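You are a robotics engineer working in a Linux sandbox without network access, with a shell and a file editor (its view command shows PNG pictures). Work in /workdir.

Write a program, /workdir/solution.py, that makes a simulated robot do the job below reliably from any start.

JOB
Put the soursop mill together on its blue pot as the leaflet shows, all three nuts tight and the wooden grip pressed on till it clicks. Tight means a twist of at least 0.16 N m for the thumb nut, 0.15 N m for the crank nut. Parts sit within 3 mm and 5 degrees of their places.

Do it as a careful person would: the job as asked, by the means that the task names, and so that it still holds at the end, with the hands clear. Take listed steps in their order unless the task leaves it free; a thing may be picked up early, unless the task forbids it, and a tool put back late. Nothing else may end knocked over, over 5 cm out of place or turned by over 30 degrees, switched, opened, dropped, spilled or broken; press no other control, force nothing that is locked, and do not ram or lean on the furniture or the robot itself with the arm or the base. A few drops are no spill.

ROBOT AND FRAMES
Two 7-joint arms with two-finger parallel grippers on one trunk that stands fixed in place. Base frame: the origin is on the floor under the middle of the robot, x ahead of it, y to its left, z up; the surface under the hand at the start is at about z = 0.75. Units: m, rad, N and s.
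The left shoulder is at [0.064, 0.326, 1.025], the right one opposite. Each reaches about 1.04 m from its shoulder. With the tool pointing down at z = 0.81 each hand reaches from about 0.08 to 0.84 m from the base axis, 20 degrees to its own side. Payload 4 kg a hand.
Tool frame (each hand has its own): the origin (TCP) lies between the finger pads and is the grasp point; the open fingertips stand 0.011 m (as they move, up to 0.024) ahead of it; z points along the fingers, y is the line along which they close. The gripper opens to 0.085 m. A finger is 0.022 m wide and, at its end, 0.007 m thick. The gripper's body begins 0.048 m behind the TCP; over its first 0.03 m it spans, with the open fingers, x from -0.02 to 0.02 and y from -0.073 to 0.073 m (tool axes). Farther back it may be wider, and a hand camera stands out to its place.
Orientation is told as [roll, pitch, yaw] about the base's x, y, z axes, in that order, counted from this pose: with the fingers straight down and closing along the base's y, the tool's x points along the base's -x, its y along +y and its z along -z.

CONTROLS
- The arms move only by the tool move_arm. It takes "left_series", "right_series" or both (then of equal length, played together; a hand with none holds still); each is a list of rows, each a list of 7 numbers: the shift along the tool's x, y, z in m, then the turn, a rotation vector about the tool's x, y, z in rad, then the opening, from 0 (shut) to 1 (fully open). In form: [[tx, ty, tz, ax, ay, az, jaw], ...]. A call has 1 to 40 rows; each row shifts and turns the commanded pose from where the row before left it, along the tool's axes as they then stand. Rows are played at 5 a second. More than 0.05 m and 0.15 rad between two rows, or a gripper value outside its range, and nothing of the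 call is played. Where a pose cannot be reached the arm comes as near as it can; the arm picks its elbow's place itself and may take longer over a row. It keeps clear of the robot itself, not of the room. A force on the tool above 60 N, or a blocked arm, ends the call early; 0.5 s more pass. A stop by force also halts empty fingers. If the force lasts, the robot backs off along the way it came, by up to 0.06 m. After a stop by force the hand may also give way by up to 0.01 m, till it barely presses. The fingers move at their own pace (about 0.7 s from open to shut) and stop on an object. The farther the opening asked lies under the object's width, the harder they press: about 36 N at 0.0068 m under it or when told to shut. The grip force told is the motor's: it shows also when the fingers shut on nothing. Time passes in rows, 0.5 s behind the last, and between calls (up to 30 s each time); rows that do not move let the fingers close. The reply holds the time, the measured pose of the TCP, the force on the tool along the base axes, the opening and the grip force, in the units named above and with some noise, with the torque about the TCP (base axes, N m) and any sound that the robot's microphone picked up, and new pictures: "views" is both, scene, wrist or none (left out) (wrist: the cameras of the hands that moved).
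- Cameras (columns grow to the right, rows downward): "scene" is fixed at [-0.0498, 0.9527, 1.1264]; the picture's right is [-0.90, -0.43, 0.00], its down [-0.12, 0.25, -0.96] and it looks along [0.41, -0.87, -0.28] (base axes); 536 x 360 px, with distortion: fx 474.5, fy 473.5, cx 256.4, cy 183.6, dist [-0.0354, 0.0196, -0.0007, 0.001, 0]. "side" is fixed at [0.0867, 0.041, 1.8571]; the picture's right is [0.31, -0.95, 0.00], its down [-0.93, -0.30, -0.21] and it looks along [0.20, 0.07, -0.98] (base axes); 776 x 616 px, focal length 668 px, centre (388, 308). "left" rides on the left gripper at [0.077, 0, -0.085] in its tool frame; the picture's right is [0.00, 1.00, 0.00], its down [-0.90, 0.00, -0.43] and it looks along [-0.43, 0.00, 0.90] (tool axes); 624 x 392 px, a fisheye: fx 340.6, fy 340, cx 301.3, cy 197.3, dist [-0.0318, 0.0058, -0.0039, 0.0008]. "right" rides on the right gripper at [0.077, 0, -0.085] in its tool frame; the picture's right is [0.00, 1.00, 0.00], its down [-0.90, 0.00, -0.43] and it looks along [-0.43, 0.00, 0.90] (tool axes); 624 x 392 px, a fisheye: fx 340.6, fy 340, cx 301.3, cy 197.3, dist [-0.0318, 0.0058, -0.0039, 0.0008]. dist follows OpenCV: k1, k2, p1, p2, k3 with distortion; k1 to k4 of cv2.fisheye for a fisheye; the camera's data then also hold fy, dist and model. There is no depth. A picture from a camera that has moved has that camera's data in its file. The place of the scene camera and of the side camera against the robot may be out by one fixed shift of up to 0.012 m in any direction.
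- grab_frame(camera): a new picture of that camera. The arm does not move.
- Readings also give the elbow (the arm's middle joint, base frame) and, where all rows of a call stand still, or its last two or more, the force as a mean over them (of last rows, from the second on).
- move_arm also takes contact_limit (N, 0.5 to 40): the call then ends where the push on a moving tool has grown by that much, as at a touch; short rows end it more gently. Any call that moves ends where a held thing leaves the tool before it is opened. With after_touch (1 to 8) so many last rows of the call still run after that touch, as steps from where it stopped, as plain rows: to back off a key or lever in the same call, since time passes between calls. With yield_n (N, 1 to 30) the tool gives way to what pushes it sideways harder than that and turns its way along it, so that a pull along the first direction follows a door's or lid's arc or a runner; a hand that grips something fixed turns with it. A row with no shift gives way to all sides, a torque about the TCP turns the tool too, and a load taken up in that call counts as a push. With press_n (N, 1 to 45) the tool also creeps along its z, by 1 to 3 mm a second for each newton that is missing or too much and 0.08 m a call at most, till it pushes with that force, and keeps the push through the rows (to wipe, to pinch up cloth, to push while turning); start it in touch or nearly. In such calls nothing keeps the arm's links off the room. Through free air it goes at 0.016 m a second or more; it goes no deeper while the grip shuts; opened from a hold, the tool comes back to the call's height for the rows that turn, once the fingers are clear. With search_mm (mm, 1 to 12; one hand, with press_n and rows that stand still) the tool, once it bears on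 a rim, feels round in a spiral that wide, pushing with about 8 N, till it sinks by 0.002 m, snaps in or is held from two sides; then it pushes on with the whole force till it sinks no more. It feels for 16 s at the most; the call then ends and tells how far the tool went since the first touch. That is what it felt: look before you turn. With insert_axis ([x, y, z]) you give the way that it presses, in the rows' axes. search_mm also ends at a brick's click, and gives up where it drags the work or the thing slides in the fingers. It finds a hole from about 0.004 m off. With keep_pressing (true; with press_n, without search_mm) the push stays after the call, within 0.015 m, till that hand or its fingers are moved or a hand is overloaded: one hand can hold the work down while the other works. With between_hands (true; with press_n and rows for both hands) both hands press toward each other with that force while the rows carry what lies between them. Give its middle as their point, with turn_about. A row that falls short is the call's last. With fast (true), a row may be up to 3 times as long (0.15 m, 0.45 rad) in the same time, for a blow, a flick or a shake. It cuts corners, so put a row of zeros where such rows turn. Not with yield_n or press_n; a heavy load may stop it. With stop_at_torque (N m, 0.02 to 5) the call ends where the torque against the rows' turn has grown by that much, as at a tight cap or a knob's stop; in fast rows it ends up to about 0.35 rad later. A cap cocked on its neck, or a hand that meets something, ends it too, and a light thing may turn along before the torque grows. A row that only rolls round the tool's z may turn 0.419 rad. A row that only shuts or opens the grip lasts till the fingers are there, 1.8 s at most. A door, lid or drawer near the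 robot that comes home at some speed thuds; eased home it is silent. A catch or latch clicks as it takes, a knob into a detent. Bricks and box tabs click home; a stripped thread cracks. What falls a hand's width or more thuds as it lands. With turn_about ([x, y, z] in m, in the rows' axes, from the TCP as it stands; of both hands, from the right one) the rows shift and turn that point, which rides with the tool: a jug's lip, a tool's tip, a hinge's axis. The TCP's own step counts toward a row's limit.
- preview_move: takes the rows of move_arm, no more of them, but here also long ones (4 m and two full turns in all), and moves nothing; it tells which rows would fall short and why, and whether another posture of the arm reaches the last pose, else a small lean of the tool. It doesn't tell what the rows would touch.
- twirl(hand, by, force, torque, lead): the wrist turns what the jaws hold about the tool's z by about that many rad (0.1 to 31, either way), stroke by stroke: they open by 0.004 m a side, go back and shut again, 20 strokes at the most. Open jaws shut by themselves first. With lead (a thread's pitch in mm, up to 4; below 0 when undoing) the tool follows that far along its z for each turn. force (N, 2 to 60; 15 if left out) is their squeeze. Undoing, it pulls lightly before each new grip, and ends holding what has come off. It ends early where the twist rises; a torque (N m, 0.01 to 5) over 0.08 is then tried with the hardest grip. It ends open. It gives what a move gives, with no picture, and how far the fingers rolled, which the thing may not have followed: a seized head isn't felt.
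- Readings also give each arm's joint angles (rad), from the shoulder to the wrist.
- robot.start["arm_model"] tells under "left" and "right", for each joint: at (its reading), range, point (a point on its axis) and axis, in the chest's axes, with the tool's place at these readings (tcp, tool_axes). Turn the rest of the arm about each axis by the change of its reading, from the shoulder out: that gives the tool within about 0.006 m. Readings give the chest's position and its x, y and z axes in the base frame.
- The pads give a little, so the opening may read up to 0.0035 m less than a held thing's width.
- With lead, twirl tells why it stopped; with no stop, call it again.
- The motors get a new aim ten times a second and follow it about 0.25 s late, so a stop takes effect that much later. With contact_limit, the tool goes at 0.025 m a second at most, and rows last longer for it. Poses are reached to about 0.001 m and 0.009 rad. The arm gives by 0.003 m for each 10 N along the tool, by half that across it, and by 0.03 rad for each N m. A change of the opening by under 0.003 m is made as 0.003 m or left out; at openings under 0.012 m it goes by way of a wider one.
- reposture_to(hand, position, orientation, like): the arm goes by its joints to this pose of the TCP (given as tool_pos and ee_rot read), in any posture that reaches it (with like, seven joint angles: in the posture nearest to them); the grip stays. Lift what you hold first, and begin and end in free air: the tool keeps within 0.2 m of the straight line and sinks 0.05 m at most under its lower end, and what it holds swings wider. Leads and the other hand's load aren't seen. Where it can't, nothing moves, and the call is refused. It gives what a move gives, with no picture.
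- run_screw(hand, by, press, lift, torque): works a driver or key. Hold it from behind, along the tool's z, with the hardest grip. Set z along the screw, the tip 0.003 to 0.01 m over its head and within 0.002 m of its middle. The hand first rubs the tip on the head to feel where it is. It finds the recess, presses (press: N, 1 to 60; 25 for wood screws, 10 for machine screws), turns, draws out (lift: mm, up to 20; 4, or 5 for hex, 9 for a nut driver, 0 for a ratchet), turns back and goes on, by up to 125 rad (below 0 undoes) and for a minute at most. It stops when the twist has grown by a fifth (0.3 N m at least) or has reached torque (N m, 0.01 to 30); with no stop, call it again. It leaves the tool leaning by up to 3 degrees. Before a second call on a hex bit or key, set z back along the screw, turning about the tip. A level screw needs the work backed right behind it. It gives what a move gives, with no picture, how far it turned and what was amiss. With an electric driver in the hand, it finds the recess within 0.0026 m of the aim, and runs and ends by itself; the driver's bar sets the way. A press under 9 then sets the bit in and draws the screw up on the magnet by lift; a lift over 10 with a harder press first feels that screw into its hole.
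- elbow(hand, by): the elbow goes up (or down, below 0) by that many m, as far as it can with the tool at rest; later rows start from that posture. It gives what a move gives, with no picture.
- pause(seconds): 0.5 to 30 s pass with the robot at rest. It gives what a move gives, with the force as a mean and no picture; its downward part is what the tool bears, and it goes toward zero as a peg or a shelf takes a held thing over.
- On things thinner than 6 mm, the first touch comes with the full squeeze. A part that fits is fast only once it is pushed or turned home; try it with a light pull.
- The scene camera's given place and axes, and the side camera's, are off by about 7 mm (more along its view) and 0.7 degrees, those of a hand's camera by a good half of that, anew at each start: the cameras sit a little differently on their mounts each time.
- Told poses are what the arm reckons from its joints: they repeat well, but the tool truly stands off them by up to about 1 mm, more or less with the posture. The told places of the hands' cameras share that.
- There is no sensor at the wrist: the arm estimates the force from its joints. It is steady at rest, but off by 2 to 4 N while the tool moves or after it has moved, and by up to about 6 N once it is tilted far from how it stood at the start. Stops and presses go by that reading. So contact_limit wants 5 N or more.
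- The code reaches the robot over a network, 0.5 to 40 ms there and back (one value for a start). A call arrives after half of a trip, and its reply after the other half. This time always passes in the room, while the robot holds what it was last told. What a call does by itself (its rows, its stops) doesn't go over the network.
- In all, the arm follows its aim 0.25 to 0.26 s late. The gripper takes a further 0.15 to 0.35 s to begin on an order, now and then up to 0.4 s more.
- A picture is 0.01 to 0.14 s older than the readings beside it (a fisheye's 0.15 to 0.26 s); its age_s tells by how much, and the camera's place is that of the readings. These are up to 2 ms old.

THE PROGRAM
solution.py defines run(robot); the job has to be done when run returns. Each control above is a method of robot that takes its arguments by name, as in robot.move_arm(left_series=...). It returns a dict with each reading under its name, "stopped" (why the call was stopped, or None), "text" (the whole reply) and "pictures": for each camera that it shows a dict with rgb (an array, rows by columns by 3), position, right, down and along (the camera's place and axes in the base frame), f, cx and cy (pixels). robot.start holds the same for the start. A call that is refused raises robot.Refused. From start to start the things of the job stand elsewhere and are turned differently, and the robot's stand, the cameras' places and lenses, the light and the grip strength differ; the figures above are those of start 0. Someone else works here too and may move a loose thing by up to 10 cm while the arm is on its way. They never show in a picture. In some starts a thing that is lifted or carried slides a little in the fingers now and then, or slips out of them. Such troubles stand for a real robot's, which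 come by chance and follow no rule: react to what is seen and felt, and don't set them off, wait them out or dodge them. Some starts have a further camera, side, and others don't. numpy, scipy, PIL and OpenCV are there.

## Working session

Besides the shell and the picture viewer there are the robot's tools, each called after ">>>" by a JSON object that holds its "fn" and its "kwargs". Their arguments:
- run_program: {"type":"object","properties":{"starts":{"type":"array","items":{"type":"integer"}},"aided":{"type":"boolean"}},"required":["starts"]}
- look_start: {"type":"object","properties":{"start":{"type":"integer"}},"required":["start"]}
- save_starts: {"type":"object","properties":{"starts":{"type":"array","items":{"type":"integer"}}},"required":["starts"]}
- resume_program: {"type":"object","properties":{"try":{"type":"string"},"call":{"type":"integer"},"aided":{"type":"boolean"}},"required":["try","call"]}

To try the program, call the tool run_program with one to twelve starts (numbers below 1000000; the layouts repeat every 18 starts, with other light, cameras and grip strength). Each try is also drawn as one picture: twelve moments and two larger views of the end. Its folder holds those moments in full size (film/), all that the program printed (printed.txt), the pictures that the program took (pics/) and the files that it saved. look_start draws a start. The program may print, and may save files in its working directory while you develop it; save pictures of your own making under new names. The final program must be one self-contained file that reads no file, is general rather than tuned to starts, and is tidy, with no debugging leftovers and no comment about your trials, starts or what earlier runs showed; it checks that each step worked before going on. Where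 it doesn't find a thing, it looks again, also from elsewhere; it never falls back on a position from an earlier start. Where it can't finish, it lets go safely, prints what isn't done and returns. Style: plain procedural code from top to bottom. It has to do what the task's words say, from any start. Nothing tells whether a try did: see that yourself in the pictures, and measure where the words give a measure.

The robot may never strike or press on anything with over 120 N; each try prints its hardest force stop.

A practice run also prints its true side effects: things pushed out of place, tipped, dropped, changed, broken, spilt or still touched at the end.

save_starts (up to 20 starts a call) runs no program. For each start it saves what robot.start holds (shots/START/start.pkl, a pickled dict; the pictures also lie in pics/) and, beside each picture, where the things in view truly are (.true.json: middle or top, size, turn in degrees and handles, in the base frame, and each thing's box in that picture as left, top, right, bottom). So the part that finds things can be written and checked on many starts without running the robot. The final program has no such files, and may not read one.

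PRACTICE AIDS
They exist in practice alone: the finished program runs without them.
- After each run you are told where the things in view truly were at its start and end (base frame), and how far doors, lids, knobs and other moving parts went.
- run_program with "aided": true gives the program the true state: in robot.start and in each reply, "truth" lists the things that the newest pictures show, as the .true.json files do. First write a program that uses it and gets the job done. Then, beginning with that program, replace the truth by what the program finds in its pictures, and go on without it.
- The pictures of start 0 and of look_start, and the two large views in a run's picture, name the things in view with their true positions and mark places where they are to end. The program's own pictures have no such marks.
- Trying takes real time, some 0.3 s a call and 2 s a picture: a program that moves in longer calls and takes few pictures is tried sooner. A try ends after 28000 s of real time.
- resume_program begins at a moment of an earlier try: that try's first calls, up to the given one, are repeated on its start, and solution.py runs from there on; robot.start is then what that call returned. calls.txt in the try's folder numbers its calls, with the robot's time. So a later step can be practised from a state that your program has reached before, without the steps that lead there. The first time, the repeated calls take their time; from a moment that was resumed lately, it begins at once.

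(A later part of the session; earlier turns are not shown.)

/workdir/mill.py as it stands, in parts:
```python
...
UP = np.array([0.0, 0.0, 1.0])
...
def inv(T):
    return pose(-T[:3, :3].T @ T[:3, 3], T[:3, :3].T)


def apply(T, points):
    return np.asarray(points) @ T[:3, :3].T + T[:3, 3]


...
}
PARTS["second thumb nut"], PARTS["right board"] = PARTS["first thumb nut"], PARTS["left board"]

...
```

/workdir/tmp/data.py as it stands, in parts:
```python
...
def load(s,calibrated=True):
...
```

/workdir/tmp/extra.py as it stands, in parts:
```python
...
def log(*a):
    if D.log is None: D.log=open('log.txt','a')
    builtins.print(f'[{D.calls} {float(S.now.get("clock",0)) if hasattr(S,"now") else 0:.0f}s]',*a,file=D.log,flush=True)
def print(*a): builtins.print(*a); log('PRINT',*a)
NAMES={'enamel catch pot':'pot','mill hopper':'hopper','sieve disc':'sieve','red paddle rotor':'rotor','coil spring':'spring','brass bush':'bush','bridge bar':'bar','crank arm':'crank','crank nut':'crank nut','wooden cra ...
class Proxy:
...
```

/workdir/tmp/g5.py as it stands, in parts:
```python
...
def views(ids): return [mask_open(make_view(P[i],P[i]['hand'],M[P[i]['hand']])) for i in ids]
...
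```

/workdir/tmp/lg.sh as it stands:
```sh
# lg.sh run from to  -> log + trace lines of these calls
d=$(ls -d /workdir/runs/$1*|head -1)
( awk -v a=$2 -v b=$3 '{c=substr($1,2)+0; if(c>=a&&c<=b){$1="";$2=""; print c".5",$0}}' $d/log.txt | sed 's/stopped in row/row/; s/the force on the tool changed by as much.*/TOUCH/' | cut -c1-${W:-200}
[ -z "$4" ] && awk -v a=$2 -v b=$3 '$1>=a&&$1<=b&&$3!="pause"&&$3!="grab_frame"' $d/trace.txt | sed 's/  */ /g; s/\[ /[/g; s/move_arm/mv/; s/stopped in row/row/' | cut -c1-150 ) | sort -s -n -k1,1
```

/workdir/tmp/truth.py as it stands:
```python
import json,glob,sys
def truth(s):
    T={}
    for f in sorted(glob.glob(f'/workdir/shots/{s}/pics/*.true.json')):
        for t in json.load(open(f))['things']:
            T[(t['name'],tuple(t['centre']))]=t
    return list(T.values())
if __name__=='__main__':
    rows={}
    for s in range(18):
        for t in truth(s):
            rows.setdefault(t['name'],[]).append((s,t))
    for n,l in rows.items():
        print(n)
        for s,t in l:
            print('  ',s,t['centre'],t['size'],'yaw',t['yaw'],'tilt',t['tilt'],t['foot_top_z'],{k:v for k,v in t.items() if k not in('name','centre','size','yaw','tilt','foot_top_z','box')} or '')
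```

```bash
cd /workdir; python3 tmp/sum.py 018 | cut -c1-330
```

```text
018_start36
 STOCK R.60t85 R.48 take77/L30 down <90 the grip slipped out of the fingers.> STOCK R.37t85 take136/L90 down h0.7/3 5.5 R.58t85 take168/L30 down REFUSED REFUSED *189thud <189 the grip slipped out of the fingers.> STOCK R.09t85(e89)(T0) STOCK R.54
 278_hopper: S0.09 R.56 take298/L27(off 1.3,-0.5) h0.4/8 -0.6 |322 S0.54(0.0,-0.0,t0)
 332_sieve: S0.26(0.5,0.1,t1) R.54 take350/L15 0.6 |374 S0.61(0.5,1.1,t0)
 384_rotor: S0.35(0.4,-1.9,t1) R.59t15 take404 -0.5 |429 S0.59(0.3,-0.6,t0)
 439_spring: S0.16 R.45 take457 -0.7 |480 S0.55(0.8,0.9,t1)
 490_bush: S0.33(1.5,-5.1,t1) R.54 take508 0.0 |530 S0.58(0.2,-0.1,t1)
 540_bar: S0.23 R.67 take558 -3.5 0.1@0.1,-0.3 |585 S0.61(0.9,0.6,t1)
 595_first_thum: S0.11 R.57 take615 <625 the first thumb nut slipped out of the fingers.> |627 S0.12 STOCK R.58 take680 6.3 tw15.0 tw14.0 tw8.3! tw0.4 tw0.1! |715 S0.53(0.5,0.3,t1)
 725_second_thu: S0.11 R.54 take749 6.0 tw15.0 tw14.5 tw7.9! tw0.4 tw0.0! |787 S0.57(0.2,0.4,t2)
 797_crank: S0.15 R.56 take817 0.4 |839 S0.46(0.5,0.3,t6)
 849_crank_nut: S0.12 R.41t42 take868/L30 down h0.6/6 11.6 R.43 take900 5.9@197.6,134.0 FENCE tw14.7 tw12.6 tw10.6! tw0.4 tw0.4 tw0.0! |951 S0.48(0.5,-0.1,t2)
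 963_grip: S0.15 R.52 take982 0.0 *1003snap PRESSED False |1010 S0.42(0.4,-1.7,t3) <1022 the right hand met something: stopped in row 2 (right hand):> |1024 S0.44(0.3,-2.2,t3) <1036 the right hand met something: stopped in row 2 (right hand):> |1038 S0.42(0.3,-2.1,t2) <1050 the right hand met something: stopped in row 2 (right h
 end:
018_start37
 <0 no clear way for the right hand to [ 0.36 -0.36  1.15].> <2 no clear way for the right hand to [ 0.36 -0.36  1.15].> <6 no clear way for the right hand to [ 0.36 -0.36  1.15].> <6 hopper, sieve, rotor, spring, bush, bar, first thumb nut, se>
 end:
018_start38
 STOCK R.42t85 take77/L90 down 5.7 R.36t85 take109/L30 h0.3/1 down REFUSED REFUSED 5.0 R.42
 146_hopper: S0.08 R.57 take166/L27 REFUSED REFUSED REFUSED REFUSED REFUSED REFUSED h0.4/7 -1.2 |195 S0.60(0.0,-0.0,t0)
 205_sieve: S0.26(0.6,-0.1,t2) R.58 take223 0.5 |247 S0.63(0.4,1.3,t0)
 257_rotor: S0.33(0.6,-2.1,t1) R.54t36 take277/L30 h0.3/1 h0.4/5 -0.8 |304 S0.54(0.3,-0.7,t0)
 314_spring: S0.17 R.43 take332 0.2 |355 S0.56(0.6,1.0,t1)
 365_bush: S0.26(1.3,-3.7,t2) R.52 take383 0.3 |408 S0.56(0.5,-0.0,t1)
 418_bar: S0.23 R.58 take436 -2.6 0.4@-0.3,0.2 |463 S0.55(0.5,0.9,t1)
 473_first_thum: S0.13 R.54 take493 6.0 tw15.0 tw13.6 tw8.8! tw0.4 tw0.1! |528 S0.59(0.2,0.2,t1)
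 538_second_thu: S0.13 R.58 take557 5.7 tw15.0 tw14.0 tw8.8! tw0.4 tw0.1! |592 S0.59(0.6,0.1,t2)
 602_crank: S0.16 R.53 take622 0.5 |646 S0.50(0.6,0.4,t5)
 656_crank_nut: S0.14 R.54 take675 6.6 FENCE tw14.8 tw12.6 tw10.0! tw0.2! |720 S0.20 R.05(e153) STOCK R.15t89(e661)(T2) STOCK R.17(e687) STOCK R.15t68(e654)(T2) STOCK <905 the crank nut was not found.> |907 S0.21 R.18t84(e667)(T2) STOCK R.14(e636) STOCK R.14(e682) STOCK R.18(e691) STOCK <1088 the crank nut was not found.> |1090 
 end:
018_start39
 STOCK R.49t85 R.38 take77/L45 down 5.4
 102_hopper: S0.11 R.55 take122/L27 0.7 |146 S0.60(0.1,-0.2,t0)
 156_sieve: S0.26(0.1,0.1,t1) R.59 take174 1.0 |198 S0.63(1.0,0.6,t0)
 208_rotor: S0.30(0.6,-1.3,t1) R.51t20 take229 -0.7 |256 S0.50(0.5,-0.7,t0)
 266_spring: S0.16 R.39 take284 h0.3/4 h0.4/4 0.6 |307 S0.50(1.1,0.8,t1)
 317_bush: S0.27(2.4,-2.5,t1) R.57 take336 0.6 |360 S0.53(1.0,-0.0,t1)
 370_bar: S0.22 R.57 take388 2.6 2.4@-2.0,0.6 -1.9@-1.1,-1.2 0.3@-0.4,-1.2 |423 S0.53(0.2,0.6,t1)
 433_first_thum: S0.16 R.50 take453 5.8 tw15.0 tw14.0 tw8.7! tw0.4 tw0.2! |488 S0.60(0.9,-0.0,t0)
 498_second_thu: S0.14 R.55 take519 6.7 tw15.0 tw14.5 tw7.9! tw0.4 tw0.2! |556 S0.60(1.0,-0.4,t1)
 566_crank: S0.16 R.54 take586 0.4 |608 S0.49(0.4,-0.1,t2)
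 618_crank_nut: S0.11 R.34t43 take636/L45 down 5.9 R.44 take668 7.2@121.8,202.4 FENCE tw14.7 tw12.6 tw11.9! tw0.4 tw0.4 tw0.4 tw0.4 tw0.4 tw0.4 tw0.4 tw0.4 tw0.4 <732 the crank nut does not come tight.> |738 S0.24 R.05(e153) STOCK R.15(e589) STOCK STOCK R.15(e615) STOCK <914 the crank nut was not found.> |916 S0.25 STOCK R.11(e5
 end:
018_start40
 STOCK R.48t85 take77/L90 down 4.0 R.63t85 R.61t15 R.68 take109/L30 down REFUSED 4.9
 136_hopper: S0.09 R.58 take156/L27 h0.3/3 0.3 |181 S0.59(0.0,0.0,t0)
 191_sieve: S0.25 R.56 take209 0.5 |233 S0.63(0.2,0.6,t0)
 243_rotor: S0.34(0.4,-1.5,t1) R.69t15 take264 -1.0 |291 S0.62(0.4,-0.5,t0)
 301_spring: S0.21 R.56 take319 0.7 |342 S0.62(0.2,0.2,t1)
 352_bush: S0.33(2.4,-5.0,t1) R.61t29 take370/L15 down 4.2 R.61 take402 0.5@16.3,276.6 |424 S0.65(0.4,-0.2,t0)
 434_bar: S0.28(0.5,-5.0,t2) R.65 take452 -2.5 0.1@-0.1,-0.9 |479 S0.61(0.8,-0.3,t2)
 489_first_thum: S0.12 R.55 take509 7.1 tw15.0 tw14.0 tw8.8! tw0.1! |541 S0.61(0.4,1.3,t1)
 551_second_thu: S0.15 R.51t49 take572 down 4.9 R.61 take607 6.5@17.2,-548.7 tw15.0 tw14.5 tw8.3! tw0.0! |642 S0.59(1.1,0.7,t2)
 652_crank: S0.17 R.69 take672 -0.3 |696 S0.55(0.2,-0.0,t2)
 706_crank_nut: S0.17 R.61 take728 7.3 FENCE tw15.0 tw12.7 tw11.4! tw0.4 tw0.4 tw0.4 tw0.4 tw0.4 tw0.4 tw0.4 tw0.4 tw0.4 <792 the crank nut does not come tight.> |798 S0.25 R.05(e153) STOCK R.19t60(e329)(T2) STOCK R.15t44(e660)(T2) STOCK R.17(e359) STOCK <977 the crank nut was not found.> |979 S0.25 R.15t145(e639)(T2) STOCK R.17
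 end:
018_start41
 STOCK R.55t85 take126/L60 down REFUSED 4.6
 152_hopper: S0.10 R.52 take174/L27 0.2 |198 S0.57(0.0,-0.0,t0)
 208_sieve: S0.24 R.55 take226 1.2 |251 S0.60(0.8,1.3,t0)
 261_rotor: S0.32(0.4,-2.1,t0) R.52t29 take282/L30 0.2 |304 S0.54(0.3,-0.3,t0)
 314_spring: S0.18 R.44 take332 55.5 55.5@0.2,0.1 55.7@0.9,0.9 55.6@1.2,0.9 55.4@-0.3,-0.6 55.4@1.2,0.0 55.2@0.2,1.0 55.3@0.0,-0.9 55.6@1.6,0.8 -0.6@-3.1,0.5 |391 S0.55(0.3,0.7,t1)
 401_bush: S0.29(1.7,-2.1,t0) R.52 take419 -0.2 |441 S0.59(0.6,-0.2,t0)
 451_bar: S0.25 R.59 take469 -2.3 0.3@0.1,-0.2 |496 S0.60(0.6,0.7,t1)
 506_first_thum: S0.15 R.53 take526 5.6 tw15.0 tw13.8 tw8.8! tw0.1! |558 S0.56(0.1,0.1,t2)
 568_second_thu: S0.12 R.56 take587 6.4 tw15.0 tw14.1 tw8.5! tw0.0! |622 S0.54(0.6,0.1,t2)
 632_crank: S0.17 R.44t28 take652/L45 down 5.9 R.61 take687 -0.0@179.9,82.8 |711 S0.54(0.5,0.5,t5)
 721_crank_nut: S0.12 R.42t30(T42) take745/L30 h0.3/2 down h0.4/3 6.4 R.49 take783 9.1@64.8,411.2 6.1@63.6,411.5 FENCE tw14.7 tw12.6 tw10.3! tw0.2! |830 S0.28(0.4,-0.6,t2)
 842_grip: S0.22 R.58 take861/L15 14.2 *880snap PRESSED False |887 S0.47(0.4,-1.4,t2) <899 the right hand met something: stopped in row 2 (right hand):> |901 S0.48(0.6,-1.8,t3) <913 the right hand met something: stopped in row 2 (right hand):> |915 S0.48(0.9,-1.3,t3) <927 the right hand met something: stopped in row 2 (right han
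 end:
018_start42
 STOCK R.55t85 take77/L45 <91 the grip slipped out of the fingers.> STOCK R.60t85 take137/L45 down 5.4 R.36t90(e10) R.50t15 take181/L90 h0.3/4 down 4.8 R.35t90 take213/L60 down REFUSED REFUSED 5.9
 237_hopper: S0.11 R.60 take259/L27 5.8 |283 S0.60(0.9,4.3,t3) R.14(e47) STOCK STOCK STOCK STOCK <438 the hopper was not found.> |440 FINDMILL <458 the mill was not found.> |460 FINDMILL <478 the mill was not found.> |480 FINDMILL <498 the mill was not found.> |500 FINDMILL <518 the mill was not found.> |520 FINDMILL <538 the mi
 end:
018_start43
 <0 no clear way for the right hand to [ 0.36 -0.36  1.15].> <2 no clear way for the right hand to [ 0.36 -0.36  1.15].> <6 no clear way for the right hand to [ 0.36 -0.36  1.15].> <6 hopper, sieve, rotor, spring, bush, bar, first thumb nut, se>
 end:
```

```bash
cd /workdir && grep -h CHECKPOINT runs/018_start{36,38}/log.txt | grep -E "grip|end|crank_nut" | head -12 | cut -c1-100; W=190 sh tmp/lg.sh 018_start39 688 738 | grep -v "inhand" | cut -c1-200 | head -60
```

```text
[849 1763s] CHECKPOINT 849_crank_nut real 2529 cpu 206 rss 273
[951 2150s] CHECKPOINT 951_crank_nut real 3780 cpu 222 rss 273
[963 2168s] CHECKPOINT 963_grip real 3799 cpu 225 rss 273
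[1010 2243s] CHECKPOINT 1010_grip real 3912 cpu 230 rss 273
[1024 2265s] CHECKPOINT 1024_grip real 3942 cpu 233 rss 273
[1038 2285s] CHECKPOINT 1038_grip real 3970 cpu 236 rss 273
[1052 2304s] CHECKPOINT 1052_grip real 3997 cpu 238 rss 273
[1066 2325s] CHECKPOINT 1066_grip real 4028 cpu 241 rss 273
[1080 2345s] CHECKPOINT 1080_grip real 4058 cpu 244 rss 273
[1102 2386s] CHECKPOINT 1102_grip real 4146 cpu 247 rss 273
[1118 2417s] CHECKPOINT end real 4190 cpu 251 rss 273
[656 1465s] CHECKPOINT 656_crank_nut real 2181 cpu 154 rss 262
688 1520.0 mv right 14 [501.9 87. 936.5] [-0.29 -0.4 173.38] F[-1.2 0.9 1.6] T[-0.55 -0.2 0.03] w29.6 6 row 9 (right hand): the force
688.5   move_arm {'contact_limit': 6} | row 9 (right hand): TOUCH
688.5   lower crank nut short 7.2 [501.6 87.2] F [-1.2 0.9 1.6]
688.5   FENCE
689 1521.9 mv left 3 [360.4 500.1 1150.1] [0.11 0. -179.79] F[0.5 -0.1 0.6] T[-0.06 0.11 -0.12] w30.3 
690 1525.5 mv left 14 [575.6 197.6 950. ] [-0.46 -65.32 -111.21] F[-3.9 -0.5 -2.6] T[-0.26 -0.02 0.2 ] w30.3 
692 1527.7 mv left 3 [558.4 156.8 928.5] [0.57 -65.03 -112.3 ] F[-4.7 -0.3 -2.3] T[-0.37 -0.12 0.24] w30.3 
694 1530.3 mv left 5 [552.2 139.6 920.3] [0.11 -64.86 -111.61] F[-5.4 -0.4 -1.3] T[-0.16 -0.27 0.39] w30.3 8 
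695 1531.8 mv left 3 [552.1 139.5 920.3] [0.11 -64.86 -111.61] F[-5.4 -0.4 -1.4] T[-0.2 -0.25 0.4 ] w12.6 
696 1533.8 mv left 7 [552. 139.6 920.3] [0.11 -64.92 -111.1 ] F[-6.3 -1.3 -2.6] T[-0.35 -0.35 0.54] w12.6 
697 1595.7 twirl right 0 [499. 86.1 933.6] [0. -0.11 53.23] F[-0.2 1.7 0.6] T[-0.59 -0.17 0.06] w43.7 
697.5   twirl {'hand': 'right', 'by': 15, 'lead': 1.0, 'torque': 0.1} | | fingers rolled: 14.661 / strokes: 6
698 1596.5 mv right 1 [498.9 86.3 934.8] [0. -0.11 53.23] F[1. -0.2 -0.6] T[-0.32 0.05 -0.01] w43.7 
700 1657.0 twirl right 0 [499.1 85.8 932.6] [-0.52 -0.4 52.77] F[0.3 1.5 -0.9] T[-0.69 -0.12 -0.02] w44.8 
700.5   twirl {'hand': 'right', 'by': 15, 'lead': 1.0, 'torque': 0.1} | | fingers rolled: 12.566 / strokes: 5
701 1657.7 mv right 1 [499.2 85.8 932.7] [0.17 -0.29 52.83] F[-0.7 1. -0.7] T[-0.6 -0.21 0.23] w44.8 
703 1727.3 twirl right 0 [499.8 85.5 931.4] [0.23 -0.97 126.91] F[0.5 1.7 1. ] T[-0.68 -0.09 0.1 ] w44.8 the twist at the wrist rose to the torqu
703.5   twirl {'hand': 'right', 'by': 15, 'lead': 1.0, 'torque': 0.1} | the twist at the wrist rose to the torque asked for | fingers rolled: 11.903 / strokes: 6 / stopped: the twist at the 
704 1728.1 mv right 1 [499.9 85.5 930.6] [0. 0.06 126.91] F[-0.3 -0.5 -1.1] T[-0.27 -0.14 0.04] w44.8 
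706 1734.8 twirl right 0 [499.7 85.8 930.2] [0. 0. 104.11] F[-1.3 2.1 -0.2] T[-0.76 -0.37 0.07] w43.7 
706.5   twirl {'hand': 'right', 'by': 0.4, 'lead': 1.0, 'torque': 0.28} | | fingers rolled: 0.401 / strokes: 1
707 1735.6 mv right 1 [499.7 85.8 930.2] [0. 0. 104.11] F[-1.5 2.1 -0.4] T[-0.77 -0.4 0.07] w43.7 
709 1742.1 twirl right 0 [499.8 85.7 930.3] [0. 0.11 81.47] F[-1. 1.1 -1.2] T[-0.57 -0.32 -0.03] w42.9 
709.5   twirl {'hand': 'right', 'by': 0.4, 'lead': 1.0, 'torque': 0.28} | | fingers rolled: 0.401 / strokes: 1
710 1742.8 mv right 1 [499.8 85.7 930.4] [0. 0. 81.47] F[-0.8 1.1 -1.1] T[-0.57 -0.29 -0.03] w42.9 
712 1749.3 twirl right 0 [499.5 85.8 930.3] [-0.11 0.11 58.38] F[1.6 2. -0.7] T[-0.72 -0.01 0.05] w42.9 
712.5   twirl {'hand': 'right', 'by': 0.4, 'lead': 1.0, 'torque': 0.28} | | fingers rolled: 0.401 / strokes: 1
713 1750.0 mv right 1 [499.4 85.9 930.1] [0.23 -0.11 58.38] F[-0.1 2.1 -0.1] T[-0.69 -0.13 -0.03] w42.9 
715 1763.3 twirl right 0 [499.1 85.5 930.3] [0.11 -0.46 90.7 ] F[0.4 2.2 0.5] T[-0.63 -0.1 0.07] w42.9 
715.5   twirl {'hand': 'right', 'by': 0.4, 'lead': 1.0, 'torque': 0.28} | | fingers rolled: 0.401 / strokes: 1
716 1764.0 mv right 1 [499. 85.9 930.4] [-0.11 0. 90.7 ] F[-1.5 1.3 0.1] T[-0.63 -0.25 -0.12] w42.9 
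718 1771.1 twirl right 0 [498.3 85.8 930.2] [-0.17 0.23 67.67] F[0.2 0.7 0.2] T[-0.5 -0.02 0.11] w44.8 
718.5   twirl {'hand': 'right', 'by': 0.4, 'lead': 1.0, 'torque': 0.28} | | fingers rolled: 0.401 / strokes: 1
719 1771.9 mv right 1 [498.3 85.6 930.2] [0.11 -0.11 67.67] F[1.1 1.6 0.2] T[-0.48 -0.05 0.01] w44.8 
721 1785.0 twirl right 0 [498.8 85.6 930.7] [0.4 -0.23 90.01] F[-0.9 0.2 0.9] T[-0.45 -0.23 -0.04] w44.8 
721.5   twirl {'hand': 'right', 'by': 0.4, 'lead': 1.0, 'torque': 0.28} | | fingers rolled: 0.401 / strokes: 1
722 1785.7 mv right 1 [498.4 85.7 929.7] [-0.29 0.11 90.01] F[-0.3 -1.1 0.1] T[-0.13 -0.14 -0.03] w44.8 
724 1792.2 twirl right 0 [498.5 85.4 929.9] [-0.11 0. 66.81] F[0.6 0.2 -0.1] T[-0.45 0.03 0.06] w44.8 
724.5   twirl {'hand': 'right', 'by': 0.4, 'lead': 1.0, 'torque': 0.28} | | fingers rolled: 0.401 / strokes: 1
725 1792.9 mv right 1 [498.5 85.4 929.8] [-0.11 0. 66.81] F[0.6 0.3 -0.4] T[-0.47 0.02 0.06] w44.8 
727 1806.6 twirl right 0 [498.6 85. 929.9] [0.17 0.11 88.98] F[0.4 0.8 0.5] T[-0.51 -0.18 0.01] w44.8 
727.5   twirl {'hand': 'right', 'by': 0.4, 'lead': 1.0, 'torque': 0.28} | | fingers rolled: 0.401 / strokes: 1
728 1807.4 mv right 1 [498.3 84.9 929.8] [-0.29 -0.11 88.98] F[0. 2.4 -0.8] T[-0.68 0. -0.05] w44.8 
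730 1814.4 twirl right 0 [498.1 85.2 929.9] [-0.17 -0.11 65.89] F[0.3 2.3 -0.1] T[-0.65 -0.11 -0.01] w44.0 
730.5   twirl {'hand': 'right', 'by': 0.4, 'lead': 1.0, 'torque': 0.28} | | fingers rolled: 0.401 / strokes: 1
731 1815.2 mv right 1 [498.1 85.2 929.9] [-0.17 -0.11 65.89] F[0.2 2.4 0. ] T[-0.67 -0.11 -0.01] w44.0 
732.5   PRINT Trouble: the crank nut does not come tight.
734 1818.6 mv right 3 [498.1 85.2 929.9] [-0.17 -0.11 65.89] F[0. 2.1 -0.2] T[-0.64 -0.16 -0.01] w54.0 
735 1820.5 mv right 7 [498.4 85.2 989.6] [-0.23 -0.11 65.83] F[-1. 1.4 -0.8] T[-0.61 -0.27 -0.03] w54.0 
737 1823.1 mv left 3 [551.1 139.8 920.4] [0.11 -64.92 -111.1 ] F[-3.9 -0.9 -3.4] T[-0.33 -0.23 0.09] w22.6 
738 1825.0 mv left 7 [570.6 190.9 945.8] [0.11 -64.92 -110.98] F[-6.8 -1.8 -1.9] T[-0.16 -0.65 0.44] w22.6 
738.5   CHECKPOINT 738_crank_nut real 3545 cpu 159 rss 262
```

```bash
cd /workdir && cat > tmp/ty.py <<'EOF'
# yaw history of mill parts: ty.py RUN from [to]
import sys,glob,pickle,numpy as np
def stream(f):
    with open(f,'rb') as h:
        while True:
            try: yield pickle.load(h)
            except EOFError: return
run=glob.glob('/workdir/runs/'+sys.argv[1]+'*')[0]; last=None
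for r in stream(run+'/views.pkl'):
    if r['id'][1]<int(sys.argv[2]) or (len(sys.argv)>3 and r['id'][1]>int(sys.argv[3])): continue
    s=' '.join(f"{t['name'].split()[-1]}:{t['yaw']:.0f}/t{t['tilt']}/{np.round(np.array(t['centre'])*1000,1).tolist()}" for t in r['truth'] or [] if t['centre'][2]>0.83 and t['name'].split()[-1] in('hopper','rotor','arm','grip') or t['name']=='crank nut' and t['centre'][2]>0.83)
    if s!=last: print(r['id'][1],s); last=s
EOF
python3 tmp/ty.py 018_start39 608 745 | cut -c1-220; echo; python3 tmp/ty.py 018_start40 696 805 | cut -c1-220; echo;  python3 tmp/ty.py 018_start38 646 730 | cut -c1-220; echo;  python3 tmp/ty.py 018_start36 839 1020 | cut -c1-250
```

```text
612 hopper:-143/t0/[500.0, 86.0, 841.0] rotor:-142/t1/[500.0, 87.0, 861.0] arm:38/t3/[523.0, 105.0, 904.0]
685 hopper:-143/t0/[500.0, 86.0, 841.0] rotor:-142/t1/[500.0, 87.0, 861.0] arm:38/t3/[523.0, 105.0, 904.0] nut:-142/t0/[502.0, 87.0, 940.0]
744 hopper:-143/t0/[498.0, 86.0, 841.0] rotor:109/t1/[498.0, 86.0, 861.0] arm:-57/t1/[513.0, 62.0, 904.0] nut:-74/t1/[498.0, 86.0, 911.0]

700 hopper:-132/t0/[491.0, 30.0, 841.0] rotor:48/t0/[491.0, 31.0, 861.0] arm:48/t3/[511.0, 52.0, 904.0]
745 hopper:-132/t0/[491.0, 30.0, 841.0] rotor:48/t0/[491.0, 31.0, 861.0] arm:48/t3/[511.0, 52.0, 904.0] nut:47/t0/[491.0, 31.0, 940.0]
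804 hopper:-132/t0/[489.0, 31.0, 841.0] rotor:33/t2/[488.0, 31.0, 861.0] arm:44/t2/[510.0, 51.0, 904.0] nut:132/t2/[490.0, 32.0, 911.0]

650 hopper:54/t0/[588.0, 36.0, 841.0] rotor:53/t0/[588.0, 36.0, 861.0] arm:53/t6/[605.0, 60.0, 903.0]
692 hopper:54/t0/[588.0, 36.0, 841.0] rotor:53/t0/[588.0, 36.0, 861.0] arm:53/t6/[605.0, 60.0, 903.0] nut:-127/t0/[589.0, 37.0, 940.0]
726 hopper:53/t0/[587.0, 36.0, 841.0] rotor:46/t2/[587.0, 37.0, 861.0] arm:50/t2/[606.0, 59.0, 904.0] nut:-157/t2/[588.0, 38.0, 911.0]

843 hopper:-123/t0/[480.0, 114.0, 841.0] rotor:-122/t1/[480.0, 115.0, 861.0] arm:58/t7/[496.0, 140.0, 902.0]
917 hopper:-123/t0/[480.0, 114.0, 841.0] rotor:-122/t1/[480.0, 115.0, 861.0] arm:58/t7/[496.0, 140.0, 902.0] nut:88/t0/[481.0, 116.0, 940.0]
957 hopper:-123/t0/[477.0, 113.0, 841.0] rotor:-133/t3/[477.0, 114.0, 861.0] arm:53/t3/[495.0, 138.0, 904.0] nut:53/t3/[478.0, 116.0, 911.0]
999 hopper:-123/t0/[477.0, 113.0, 841.0] rotor:-133/t3/[477.0, 114.0, 861.0] arm:53/t3/[495.0, 138.0, 904.0] nut:53/t3/[478.0, 116.0, 911.0] grip:28/t2/[512.0, 160.0, 961.0]
1014 hopper:-123/t0/[477.0, 113.0, 841.0] rotor:-132/t3/[477.0, 114.0, 861.0] arm:55/t3/[495.0, 139.0, 904.0] nut:54/t3/[479.0, 116.0, 911.0] grip:27/t3/[512.0, 162.0, 920.0]
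```

View /workdir/runs/018_start36/film.png

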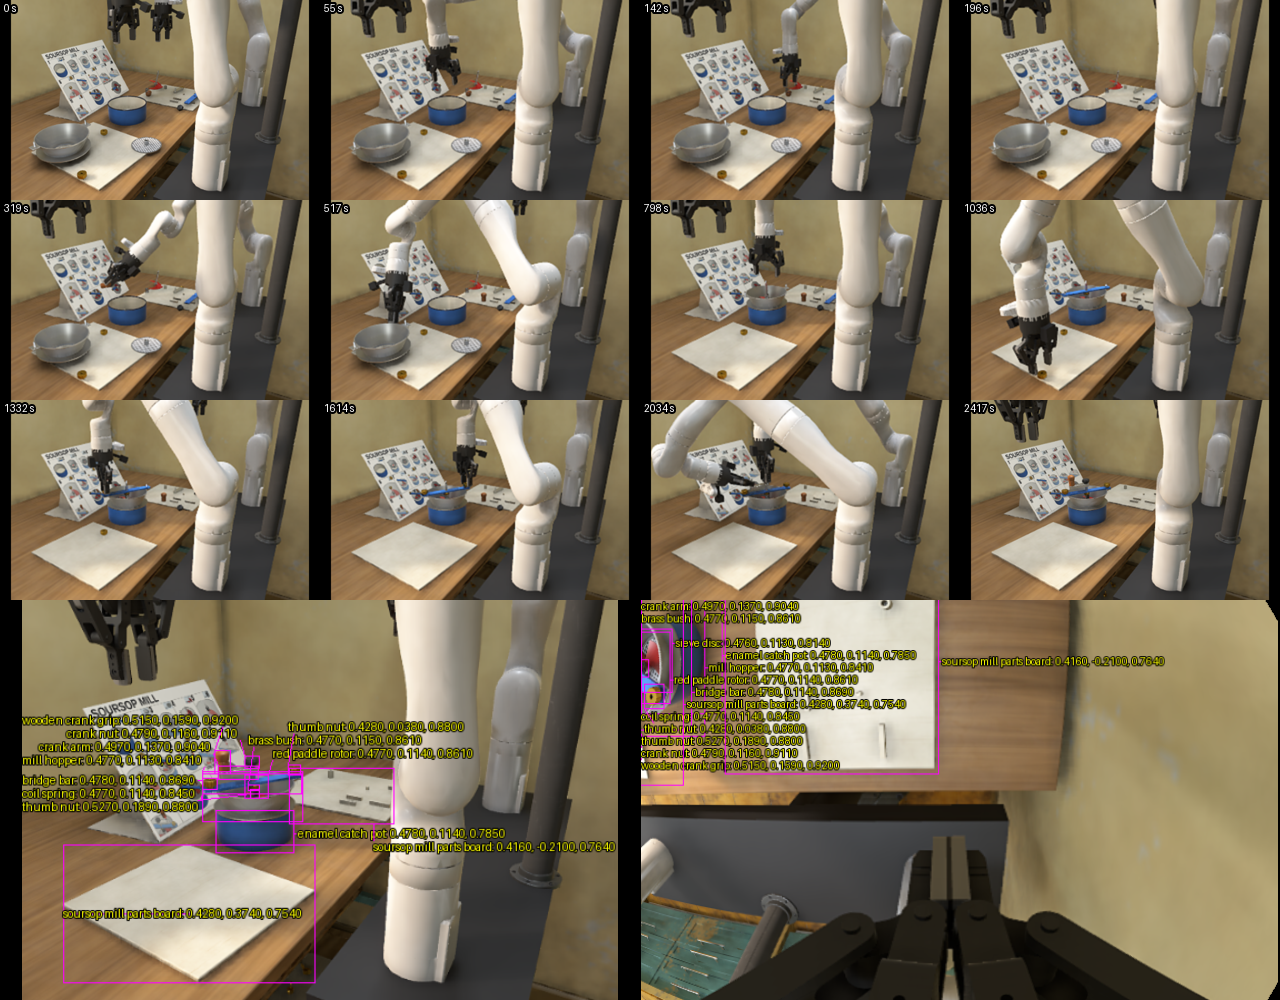

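```bash
cd /workdir && for s in 39 40 41 38 36; do python3 tmp/ty.py 018_start$s 140 800 | awk '{print $1,$2}' | sed 's/hopper://; s/\/t[0-9]*\/.*//' | awk '$2!=l{printf "%s:%s ",$1,$2; l=$2}'; echo; done; W=100 sh tmp/lg.sh 018_start39 470 488 | grep -v "^[0-9]*\.5" | cut -c1-130; W=100 sh tmp/lg.sh 018_start39 538 556 | grep -v "^[0-9]*\.5" | cut -c1-130
```

```text
150:-134 492:-136 560:-143 
174:-126 545:-128 646:-132 
145:grip:-156 159: 191:65 202:66 562:62 626:59 
188:58 199:59 532:56 596:54 726:53 
315:-120 326:-121 791:-123 
471 772.5 mv left 14 [564.6 151.5 906.7] [0.23 0. -178.88] F[1.3 -2.2 -0.2] T[0.19 0.31 0. ] w24.8 6 row 11 (left hand): the force
472 835.1 twirl left 0 [562.2 151.7 903.8] [0.57 -0.23 40.91] F[1.6 -0.4 -0.4] T[-0.06 0.32 -0.16] w38.1 
473 835.9 mv left 1 [562.4 151.8 904.9] [0.11 -0.11 40.91] F[-0.1 -1. -0.9] T[-0.03 -0.03 -0.14] w38.1 
475 897.7 twirl left 0 [560.9 152.8 902.1] [0.69 0.52 -39.19] F[1. -2.1 -0.3] T[0.23 0.16 -0.16] w38.1 
476 898.4 mv left 1 [560.7 152.9 902.2] [-0.29 -0.11 -39.19] F[-0.3 -0.4 -0.8] T[-0.05 -0.17 -0.08] w38.1 
478 951.9 twirl left 0 [561.5 152. 900.8] [0.23 -0.11 58.1 ] F[-0.5 -0.1 -0.8] T[-0.24 0.06 -0.27] w37.7 the twist at the wrist ro
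479 952.6 mv left 1 [561.5 152. 900.9] [0.23 -0.11 58.1 ] F[-0.2 0. -0.6] T[-0.25 0.09 -0.27] w37.7 
481 966.9 twirl left 0 [562.6 151.1 900.6] [0.11 0. 29.39] F[0.7 -1.2 0. ] T[-0.11 0.1 -0.18] w38.5 
482 967.6 mv left 1 [562.7 151.1 900.7] [0.11 0. 29.39] F[0.7 -1.1 0. ] T[-0.1 0.1 -0.19] w38.5 
484 981.2 twirl left 0 [563.3 149.8 901.2] [-0.06 -0.23 16.62] F[1.2 0.2 -1.4] T[-0.24 0.1 -0.32] w38.9 the twist at the wrist ros
485 981.9 mv left 1 [563.3 149.9 901.2] [-0.06 -0.23 16.62] F[1. 0.2 -1.4] T[-0.22 0.08 -0.32] w38.9 
487 984.1 mv left 3 [563.2 150.4 940.4] [-0.06 -0.29 16.62] F[1. 0. -1.7] T[-0.16 0.23 -0.22] w38.9 
539 1064.5 mv left 15 [434.6 25.6 906.6] [0.17 -0.11 178.88] F[2. -1.1 -0.7] T[-0.02 0.49 -0.07] w25.5 6 row 12 (left hand): the f
540 1126.5 twirl left 0 [433.4 25.7 903.1] [0.69 -0.17 39.02] F[1.2 -1.8 -1.8] T[0.16 0.16 -0.25] w38.9 
541 1127.3 mv left 1 [433.3 25.8 904.1] [0.17 -0.11 39.02] F[1.2 -1.2 0.1] T[0.11 0.14 -0.22] w38.9 
543 1189.7 twirl left 0 [430.9 28. 901. ] [0.8 0.17 -70.93] F[2. -0.5 1. ] T[-0.04 0.22 -0.01] w38.1 
544 1190.4 mv left 1 [431.1 28.3 901.9] [-0.23 -0.29 -70.87] F[0.1 -2.5 0.7] T[0.29 -0.06 0.02] w38.1 
546 1243.9 twirl left 0 [430.1 29.3 900.4] [0.29 0.17 58.61] F[-0.2 -1.8 -1.1] T[0.11 -0.11 -0.14] w37.7 the twist at the wrist ro
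547 1244.6 mv left 1 [430.1 29.3 900.4] [0.29 0.17 58.61] F[-0.3 -1.9 -1.2] T[0.12 -0.12 -0.13] w37.7 
549 1252.0 twirl left 0 [428.5 31.4 900.7] [0.17 0.11 35.81] F[-0.8 -1.4 -1. ] T[-0.03 -0.19 -0.14] w38.9 
550 1252.7 mv left 1 [428.5 31.4 900.7] [0.17 0.11 35.81] F[-0.6 -1.6 -1. ] T[-0.02 -0.16 -0.13] w38.9 
552 1266.4 twirl left 0 [429.2 31.7 901.7] [-0.11 -0.11 19.77] F[-0.4 -0.3 1. ] T[-0.19 0.04 -0.2 ] w38.9 the twist at the wrist r
553 1267.1 mv left 1 [429. 31.7 900.3] [-0.11 -0.11 19.77] F[0.9 -1.3 -0.7] T[-0.11 0.07 -0.22] w38.9 
555 1269.3 mv left 3 [428.4 32.1 941.1] [-0.11 -0.11 19.77] F[0.7 -1.4 -1.1] T[-0.03 0.26 -0.17] w38.9 
```

```bash
cd /workdir && W=150 sh tmp/lg.sh 018_start36 999 1023 | grep -v "  fit" | cut -c1-170; W=150 sh tmp/lg.sh 018_start41 877 886 | grep -v "  fit" | cut -c1-170
```

```text
999.5   inhand grip 999 score 0.53 px 3.1 d [ 0.2 -0.5 -1.2] [ 0.8 -2.3 0. ]
1000 2227.0 mv right 2 [511.9 160.1 969. ] [0.29 0.11 173.38] F[-0.3 -0.8 2.9] T[0.16 -0.41 0.26] w26.8 
1002 2232.6 mv right 20 [512.4 160.4 947.4] [0.29 -0.52 173.26] F[2.1 -1. 7.1] T[0.24 -0.01 0.39] w26.8 6 
1002.5   lower grip short 0.0 [512.1 160.2] F [ 2.1 -1. 7.1]
1003 2235.1 mv right 10 [513.8 163.6 941.1] [-0.8 0.11 173.38] F[1.7 2.3 17.3] T[0.24 -0.43 0.5 ] w26.8 12 
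1003.5   move_arm {'contact_limit': 12} | | heard: snap
1004 2235.8 mv right 1 [513.8 163.6 940.9] [-0.8 0.11 173.38] F[1.8 2.5 17.4] T[0.21 -0.44 0.5 ] w26.8 12 
1005 2236.6 mv right 1 [513.8 163.6 940.9] [-0.8 0.11 173.38] F[1.7 2.4 17.2] T[0.25 -0.45 0.49] w26.8 12 
1006 2237.3 mv right 1 [513.8 163.6 940.8] [-0.8 0.11 173.38] F[1.6 2.4 17.3] T[0.24 -0.46 0.49] w26.8 12 
1006.5   PRESSED False F [ 1.6 2.4 17.3]
1007 2239.7 mv right 3 [513.3 163.1 941.2] [-1.32 0.06 173.38] F[1.3 -1.2 2.2] T[0.29 -0.06 0.37] w37.2 
1008 2240.7 mv right 2 [512.2 160. 937.7] [0.17 -0.69 173.32] F[1.2 1.7 1.7] T[-0.2 -0.1 0.12] w37.2 
1009 2242.1 mv right 4 [512.2 160.1 977.2] [0.17 -0.8 173.32] F[-1.3 1.8 0.2] T[-0.1 -0.49 0.04] w37.2 
1010.5   CHECKPOINT 1010_grip real 3912 cpu 230 rss 273
1011 2244.8 mv right 3 [512.2 160. 977. ] [0.29 -0.8 173.32] F[-0.3 2.4 0.8] T[-0.19 -0.33 0.07] w85.2 
1012 2247.8 mv right 12 [511.1 167.6 959.5] [0.11 -0.11 94.02] F[0.6 -0.2 3.8] T[-0.08 -0.32 0.23] w85.2 
1015 2252.1 mv right 13 [503.7 160. 959.3] [0.11 0. -179.97] F[-0.3 -0.5 3. ] T[0.28 -0.53 0.09] w85.2 
1018 2256.4 mv right 13 [511.2 151.9 959.3] [0.23 0. -94.19] F[0. -0.2 2.5] T[-0.03 -0.29 0.17] w85.2 
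1020.5   onseat grip score 0.42 off [-0.4 -0.1 -1.7] tilt 2.8 yaw 54.7 seat [511.4 160.8 900.9] tilt 0.0@0 yaw 54.8 TRUE-ME [ 0.1 0.7 -0.2] tilt 3 yaw
1021 2261.7 mv right 3 [511.2 152. 959.2] [0.11 0. -94.19] F[-1.8 0.7 3.6] T[-0.09 -0.5 0.17] w24.4 
1022 2262.6 mv right 2 [512. 151.8 988. ] [0.23 0. -94.19] F[-0.3 0.2 0.5] T[-0.06 -0.41 0.05] w0.0 row 2 (right hand): the held 
1022.5   move_arm {} | row 2 (right hand): the held thing left the tool; the commanded pose is now the measured one |
1022.5   PRINT Trouble: the right hand met something: row 2 (right hand): the held thing left the tool; the commanded pose is now the measured one.
877 1958.7 mv right 2 [565.4 187.2 969.8] [-0.52 15.07 178.02] F[-0.8 0.8 -0.1] T[-0.12 -0.12 0.16] w26.6 
879 1962.5 mv right 20 [565.5 188.2 962.8] [-0.57 15.07 178.02] F[-2. 2. 0.7] T[-0.22 -0.39 0.07] w26.6 6 row 12 (right hand): the forc
879.5   move_arm {'contact_limit': 6} | row 12 (right hand): TOUCH
879.5   lower grip short 14.2 [569.8 188.5] F [-2. 2. 0.7]
880 1966.3 mv right 18 [566.4 189.2 946.5] [-0.8 15.58 178.02] F[-0.5 0.6 1. ] T[0.17 -0.46 0.22] w26.6 12 row 16 (right hand): the forc
880.5   move_arm {'contact_limit': 12} | row 16 (right hand): TOUCH
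881 1968.4 mv right 9 [565.5 189.4 946.5] [-1.09 15.01 178.13] F[-1. 1.9 0.1] T[0.3 -0.45 0.13] w26.6 12 row 8 (right hand): the force
881.5   move_arm {'contact_limit': 12} | row 8 (right hand): TOUCH
882 1970.7 mv right 9 [566.1 189.2 945.6] [-0.63 15.18 178.19] F[-1. 1.1 -0.5] T[0.34 -0.33 0.13] w26.6 12 row 9 (right hand): the force
882.5   move_arm {'contact_limit': 12} | row 9 (right hand): TOUCH
883 1972.7 mv right 9 [565.2 188.9 946. ] [-0.52 14.84 178.19] F[-1. 3. -0.5] T[0.21 -0.37 0.11] w26.6 12 row 7 (right hand): the force
883.5   move_arm {'contact_limit': 12} | row 7 (right hand): TOUCH
883.5   PRESSED False F [-1. 3. -0.5]
884 1974.0 mv right 3 [564.8 187.7 945.3] [0.23 14.55 177.9 ] F[-3.3 -0.2 -1. ] T[0.04 -0.42 0.19] w36.6 
885 1974.9 mv right 2 [562.3 187.9 955.8] [0.23 14.67 177.9 ] F[-2.5 1.5 -1.4] T[-0.23 -0.42 0.06] w36.6 
886 1976.3 mv right 4 [552.2 188.3 993.5] [0.23 14.55 177.9 ] F[-2.4 0.6 -1.2] T[-0.03 -0.44 0.13] w36.6 
```

```bash
cd /workdir && W=210 sh tmp/lg.sh 018_start41 322 358 x | cut -c1-230 | head -24;  W=210 sh tmp/lg.sh 018_start41 388 402 x | cut -c1-230 | tail -7; python3 - <<'EOF'
import sys; sys.path.insert(0,'/workdir/tmp')
from truth import *
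import numpy as np
for s in range(18):
    t=[x for x in truth(s) if 'pot' in x['name']] if isinstance(truth(s),list) else truth(s)
    try: c=t[0]['centre']
    except Exception: c=[v for k,v in t.items() if 'pot' in k][0]; c=c['centre'] if isinstance(c,dict) else c[0]['centre']
    print(s,c[:2],'dl %.2f dr %.2f'%(np.hypot(c[0]-.064,c[1]-.326),np.hypot(c[0]-.064,c[1]+.326)),end=' | ')
EOF
```

```text
323.5   fit hopper [317, 320, 323] [540.6 137.6 800.3] tilt 0.0@-118 yaw 65.6 d [-0.1 -0.2 0.1] m [0.43 0.47 0.39] TRUE-ME [ 0.4 0.4 -0.6] tilt 0 yaw 66.0
323.5   fit ears [317, 320, 323] [540.4 137.4 800.4] tilt 0.0@-118 yaw 65.5 d [-0.1 -0.3 0.1] m [0.38 0.42 0.39]
323.5   fit shaft [317, 320, 323] [541.1 138.1 810.5] tilt 0.3@-44 yaw 65.5 d [-0.1 0.1 0.1] m [0.54 0.5 0.42]
323.5   onseat spring score 0.18 off [ 0.5 -1.1 -4.4] tilt 0.3 yaw 65.5 seat [541.2 138. 835. ] tilt 0.0@0 yaw 65.5 TRUE-ME [ 52.4 -299. -72.3] tilt 0 yaw -53.0
332.5   recognise spring [326, 329, 332] 0.44 [ 593.9 -162.2 758.4] tilt 0.0@-64 yaw 116.5 TRUE-ME [ 0.1 0.2 -0.2] tilt 0 yaw -53.0
332.5   recognise bush [326, 329, 332] 0.60 [ 552.3 -204.7 758.8] tilt 0.0@15 yaw -164.5 TRUE-ME [-0.3 -0.3 -0.4] tilt 0 yaw -79.0
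332.5   take right spring lean 0 tooltilt 0 cost 0.0 room 20
336.5   fit spring [336] [ 593.5 -162.1 758.4] tilt 0.0@-11 yaw 116.5 d [-0.4 0.2 -0. ] m [0.46] TRUE-ME [ 0.5 0.1 -0.2] tilt 0 yaw -53.0
341.5   inhand spring 341 score 0.42 px 3.3 d [-1.4 0.6 0.3] [-0.2 -4.2 -0. ]
344.5   taken pinch 17.8 now 17.8 off plan [-0.4 0. 0.17]
347.5   inhand spring 347 score 0.47 px 4.7 d [-2.3 0. 0.2] [-0. -5.5 -0. ]
350.5   move_arm {'contact_limit': 6} | row 16 (right hand): TOUCH
350.5   lower spring short 55.5 [540.9 137.6] F [-1.7 0.5 1.6]
354.5   move_arm {'contact_limit': 6} | row 6 (right hand): TOUCH
354.5   lower spring short 55.5 [541.1 137.7] F [-0.8 0. -0.1]
358.5   move_arm {'contact_limit': 6} | row 9 (right hand): TOUCH
358.5   lower spring short 55.7 [541.8 138.5] F [-1.7 -0.2 -0.8]
391.5   CHECKPOINT 391_spring real 734 cpu 83 rss 324
401.5   fit hopper [395, 398, 401] [540.7 137.8 800.4] tilt 0.0@-121 yaw 65.5 d [0.1 0.1 0.1] m [0.38 0.49 0.45] TRUE-ME [ 0.3 0.2 -0.7] tilt 0 yaw 66.0
401.5   fit ears [395, 398, 401] [540.6 137.4 800.6] tilt 0.0@-121 yaw 65.5 d [-0.1 -0.3 0.1] m [0.38 0.44 0.38]
401.5   fit shaft [395, 398, 401] [540.8 138.2 810.6] tilt 0.2@-55 yaw 65.5 d [-0.5 -0. 0. ] m [0.4 0.42 0.43]
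401.5   onseat spring score 0.55 off [-0.3 0.1 0.7] tilt 0.8 yaw 65.4 seat [540.8 138.2 835.1] tilt 0.0@0 yaw 65.5 TRUE-ME [-0.6 0.8 -1.5] tilt 0 yaw -44.0
401.5   CHECKPOINT 401_bush real 748 cpu 84 rss 324
0 [0.479, 0.113] dl 0.47 dr 0.60 | 1 [0.512, 0.049] dl 0.53 dr 0.58 | 2 [0.589, 0.036] dl 0.60 dr 0.64 | 3 [0.501, 0.085] dl 0.50 dr 0.60 | 4 [0.49, 0.031] dl 0.52 dr 0.56 | 5 [0.539, 0.138] dl 0.51 dr 0.66 | 6 [0.529, 0.101] dl 0.52 dr 0.63 | 7 [0.604, -0.033] dl 0.65 dr 0.61 | 8 [0.557, 0.14] dl 0.53 dr 0.68 | 9 [0.379, 0.042] dl 0.42 dr 0.48 | 10 [0.444, 0.064] dl 0.46 dr 0.54 | 11 [0.458, 0.059] dl 0.48 dr 0.55 | 12 [0.397, 0.047] dl 0.43 dr 0.50 | 13 [0.405, 0.134] dl 0.39 dr 0.57 | 14 [0.496, 0.053] dl 0.51 dr 0.57 | 15 [0.567, -0.018] dl 0.61 dr 0.59 | 16 [0.588, 0.017] dl 0.61 dr 0.63 | 17 [0.638, 0.035] dl 0.64 dr 0.68 | 
```

```bash
cd /workdir && cat > tmp/sl.py <<'EOF'
import sys,glob,pickle,numpy as np
sys.path.insert(0,'/workdir'); from mill import *
def stream(f):
    with open(f,'rb') as h:
        while True:
            try: yield pickle.load(h)
            except EOFError: return
NM={'hopper':'mill hopper','sieve':'sieve disc','rotor':'red paddle rotor','spring':'coil spring','bush':'brass bush','bar':'bridge bar','crank':'crank arm','crank nut':'crank nut','grip':'wooden crank grip','first thumb nut':'thumb nut','second thumb nut':'thumb nut'}
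for run in sorted(glob.glob('/workdir/runs/'+sys.argv[1]+'*')):
    L={}
    for l in open(run+'/log.txt'):
        if ' inhand ' in l: L[int(l[1:l.index(' ')])]=l[l.index('score'):].strip()
    prev=None; print(run[14:])
    for r in stream(run+'/views.pkl'):
        h=r['held']
        if h and prev is not None and not prev['held']:
            def loc(r):
                c=[(apply(inv(r['reading']),t['centre']),t) for t in r['truth'] or [] if t['name']==NM[h.name]]
                return min(c,key=lambda x:np.linalg.norm(x[0])) if c else (np.full(3,np.nan),{'tilt':-1})
            a,b=loc(prev),loc(r); d=(b[0]-a[0])*1000
            px=float(L[r['id'][1]].split()[3]) if r['id'][1] in L else 0
            if np.abs(d).max()>1.6 or px>3.5: print('  ',r['id'][1],h.name,'true d',d.round(1),'tilt',a[1]['tilt'],b[1]['tilt'],'g',(r['reading'][:3,:3].T@-UP).round(1),'|',L.get(r['id'][1]))
        prev=r
EOF
python3 tmp/sl.py '01[78]'
```

```text
017_start36
   127 hopper true d [0.9 0.9 1.5] tilt 1 1 g [-0.   0.5  0.9] | score 0.46 px 6.8 d [0.4 2.  1.8] [-1.1 -0.5 -0. ]
017_start37
017_start38
017_start39
   139 hopper true d [0.3 1.2 0.8] tilt 1 1 g [0.  0.4 0.9] | score 0.46 px 4.2 d [0.3 1.  1.3] [-0.7 -0.2  0.1]
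017_start40
017_start41
017_start42
   194 hopper true d [1.  1.2 1.1] tilt 1 1 g [-0.   0.5  0.9] | score 0.47 px 4.4 d [0.2 1.  1.6] [-0.6 -0.4 -0.1]
017_start43
017_start44
   94 grip true d [-0.3 -1.   0.4] tilt 83 2 g [0.5 0.  0.9] | score 0.69 px 3.7 d [ 0.6  0.  -1.3] [ 0.2  1.9 -0.2]
   138 hopper true d [1.  0.3 0.8] tilt 1 2 g [0.  0.5 0.9] | score 0.48 px 5.4 d [0.5 1.7 1.1] [-1.  -0.5 -0. ]
018_start36
   315 hopper true d [1.6 0.5 1.9] tilt 1 2 g [0.  0.4 0.9] | score 0.43 px 7.6 d [0.5 2.  2.1] [-1.2 -0.6  0. ]
   832 crank true d [ 0.8 -0.4  1.4] tilt 0 3 g [ 0. -0.  1.] | score 0.59 px 8.9 d [-0.3  0.1 -0.2] [-0.  -3.5 -0.2]
   883 crank nut true d [-0.9  0.3 -0. ] tilt 41 1 g [-0.5 -0.   0.9] | score 0.58 px 6.1 d [ 5.6  0.3 -4.1] [-0.1  5.3 -0.1]
018_start37Traceback (most recent call last):
  File "/workdir/tmp/sl.py", line 14, in <module>
    for r in stream(run+'/views.pkl'):
             ~~~~~~^^^^^^^^^^^^^^^^^^
  File "/workdir/tmp/sl.py", line 4, in stream
    with open(f,'rb') as h:
         ~~~~^^^^^^^^
FileNotFoundError: [Errno 2] No such file or directory: '/workdir/runs/018_start37/views.pkl'
```

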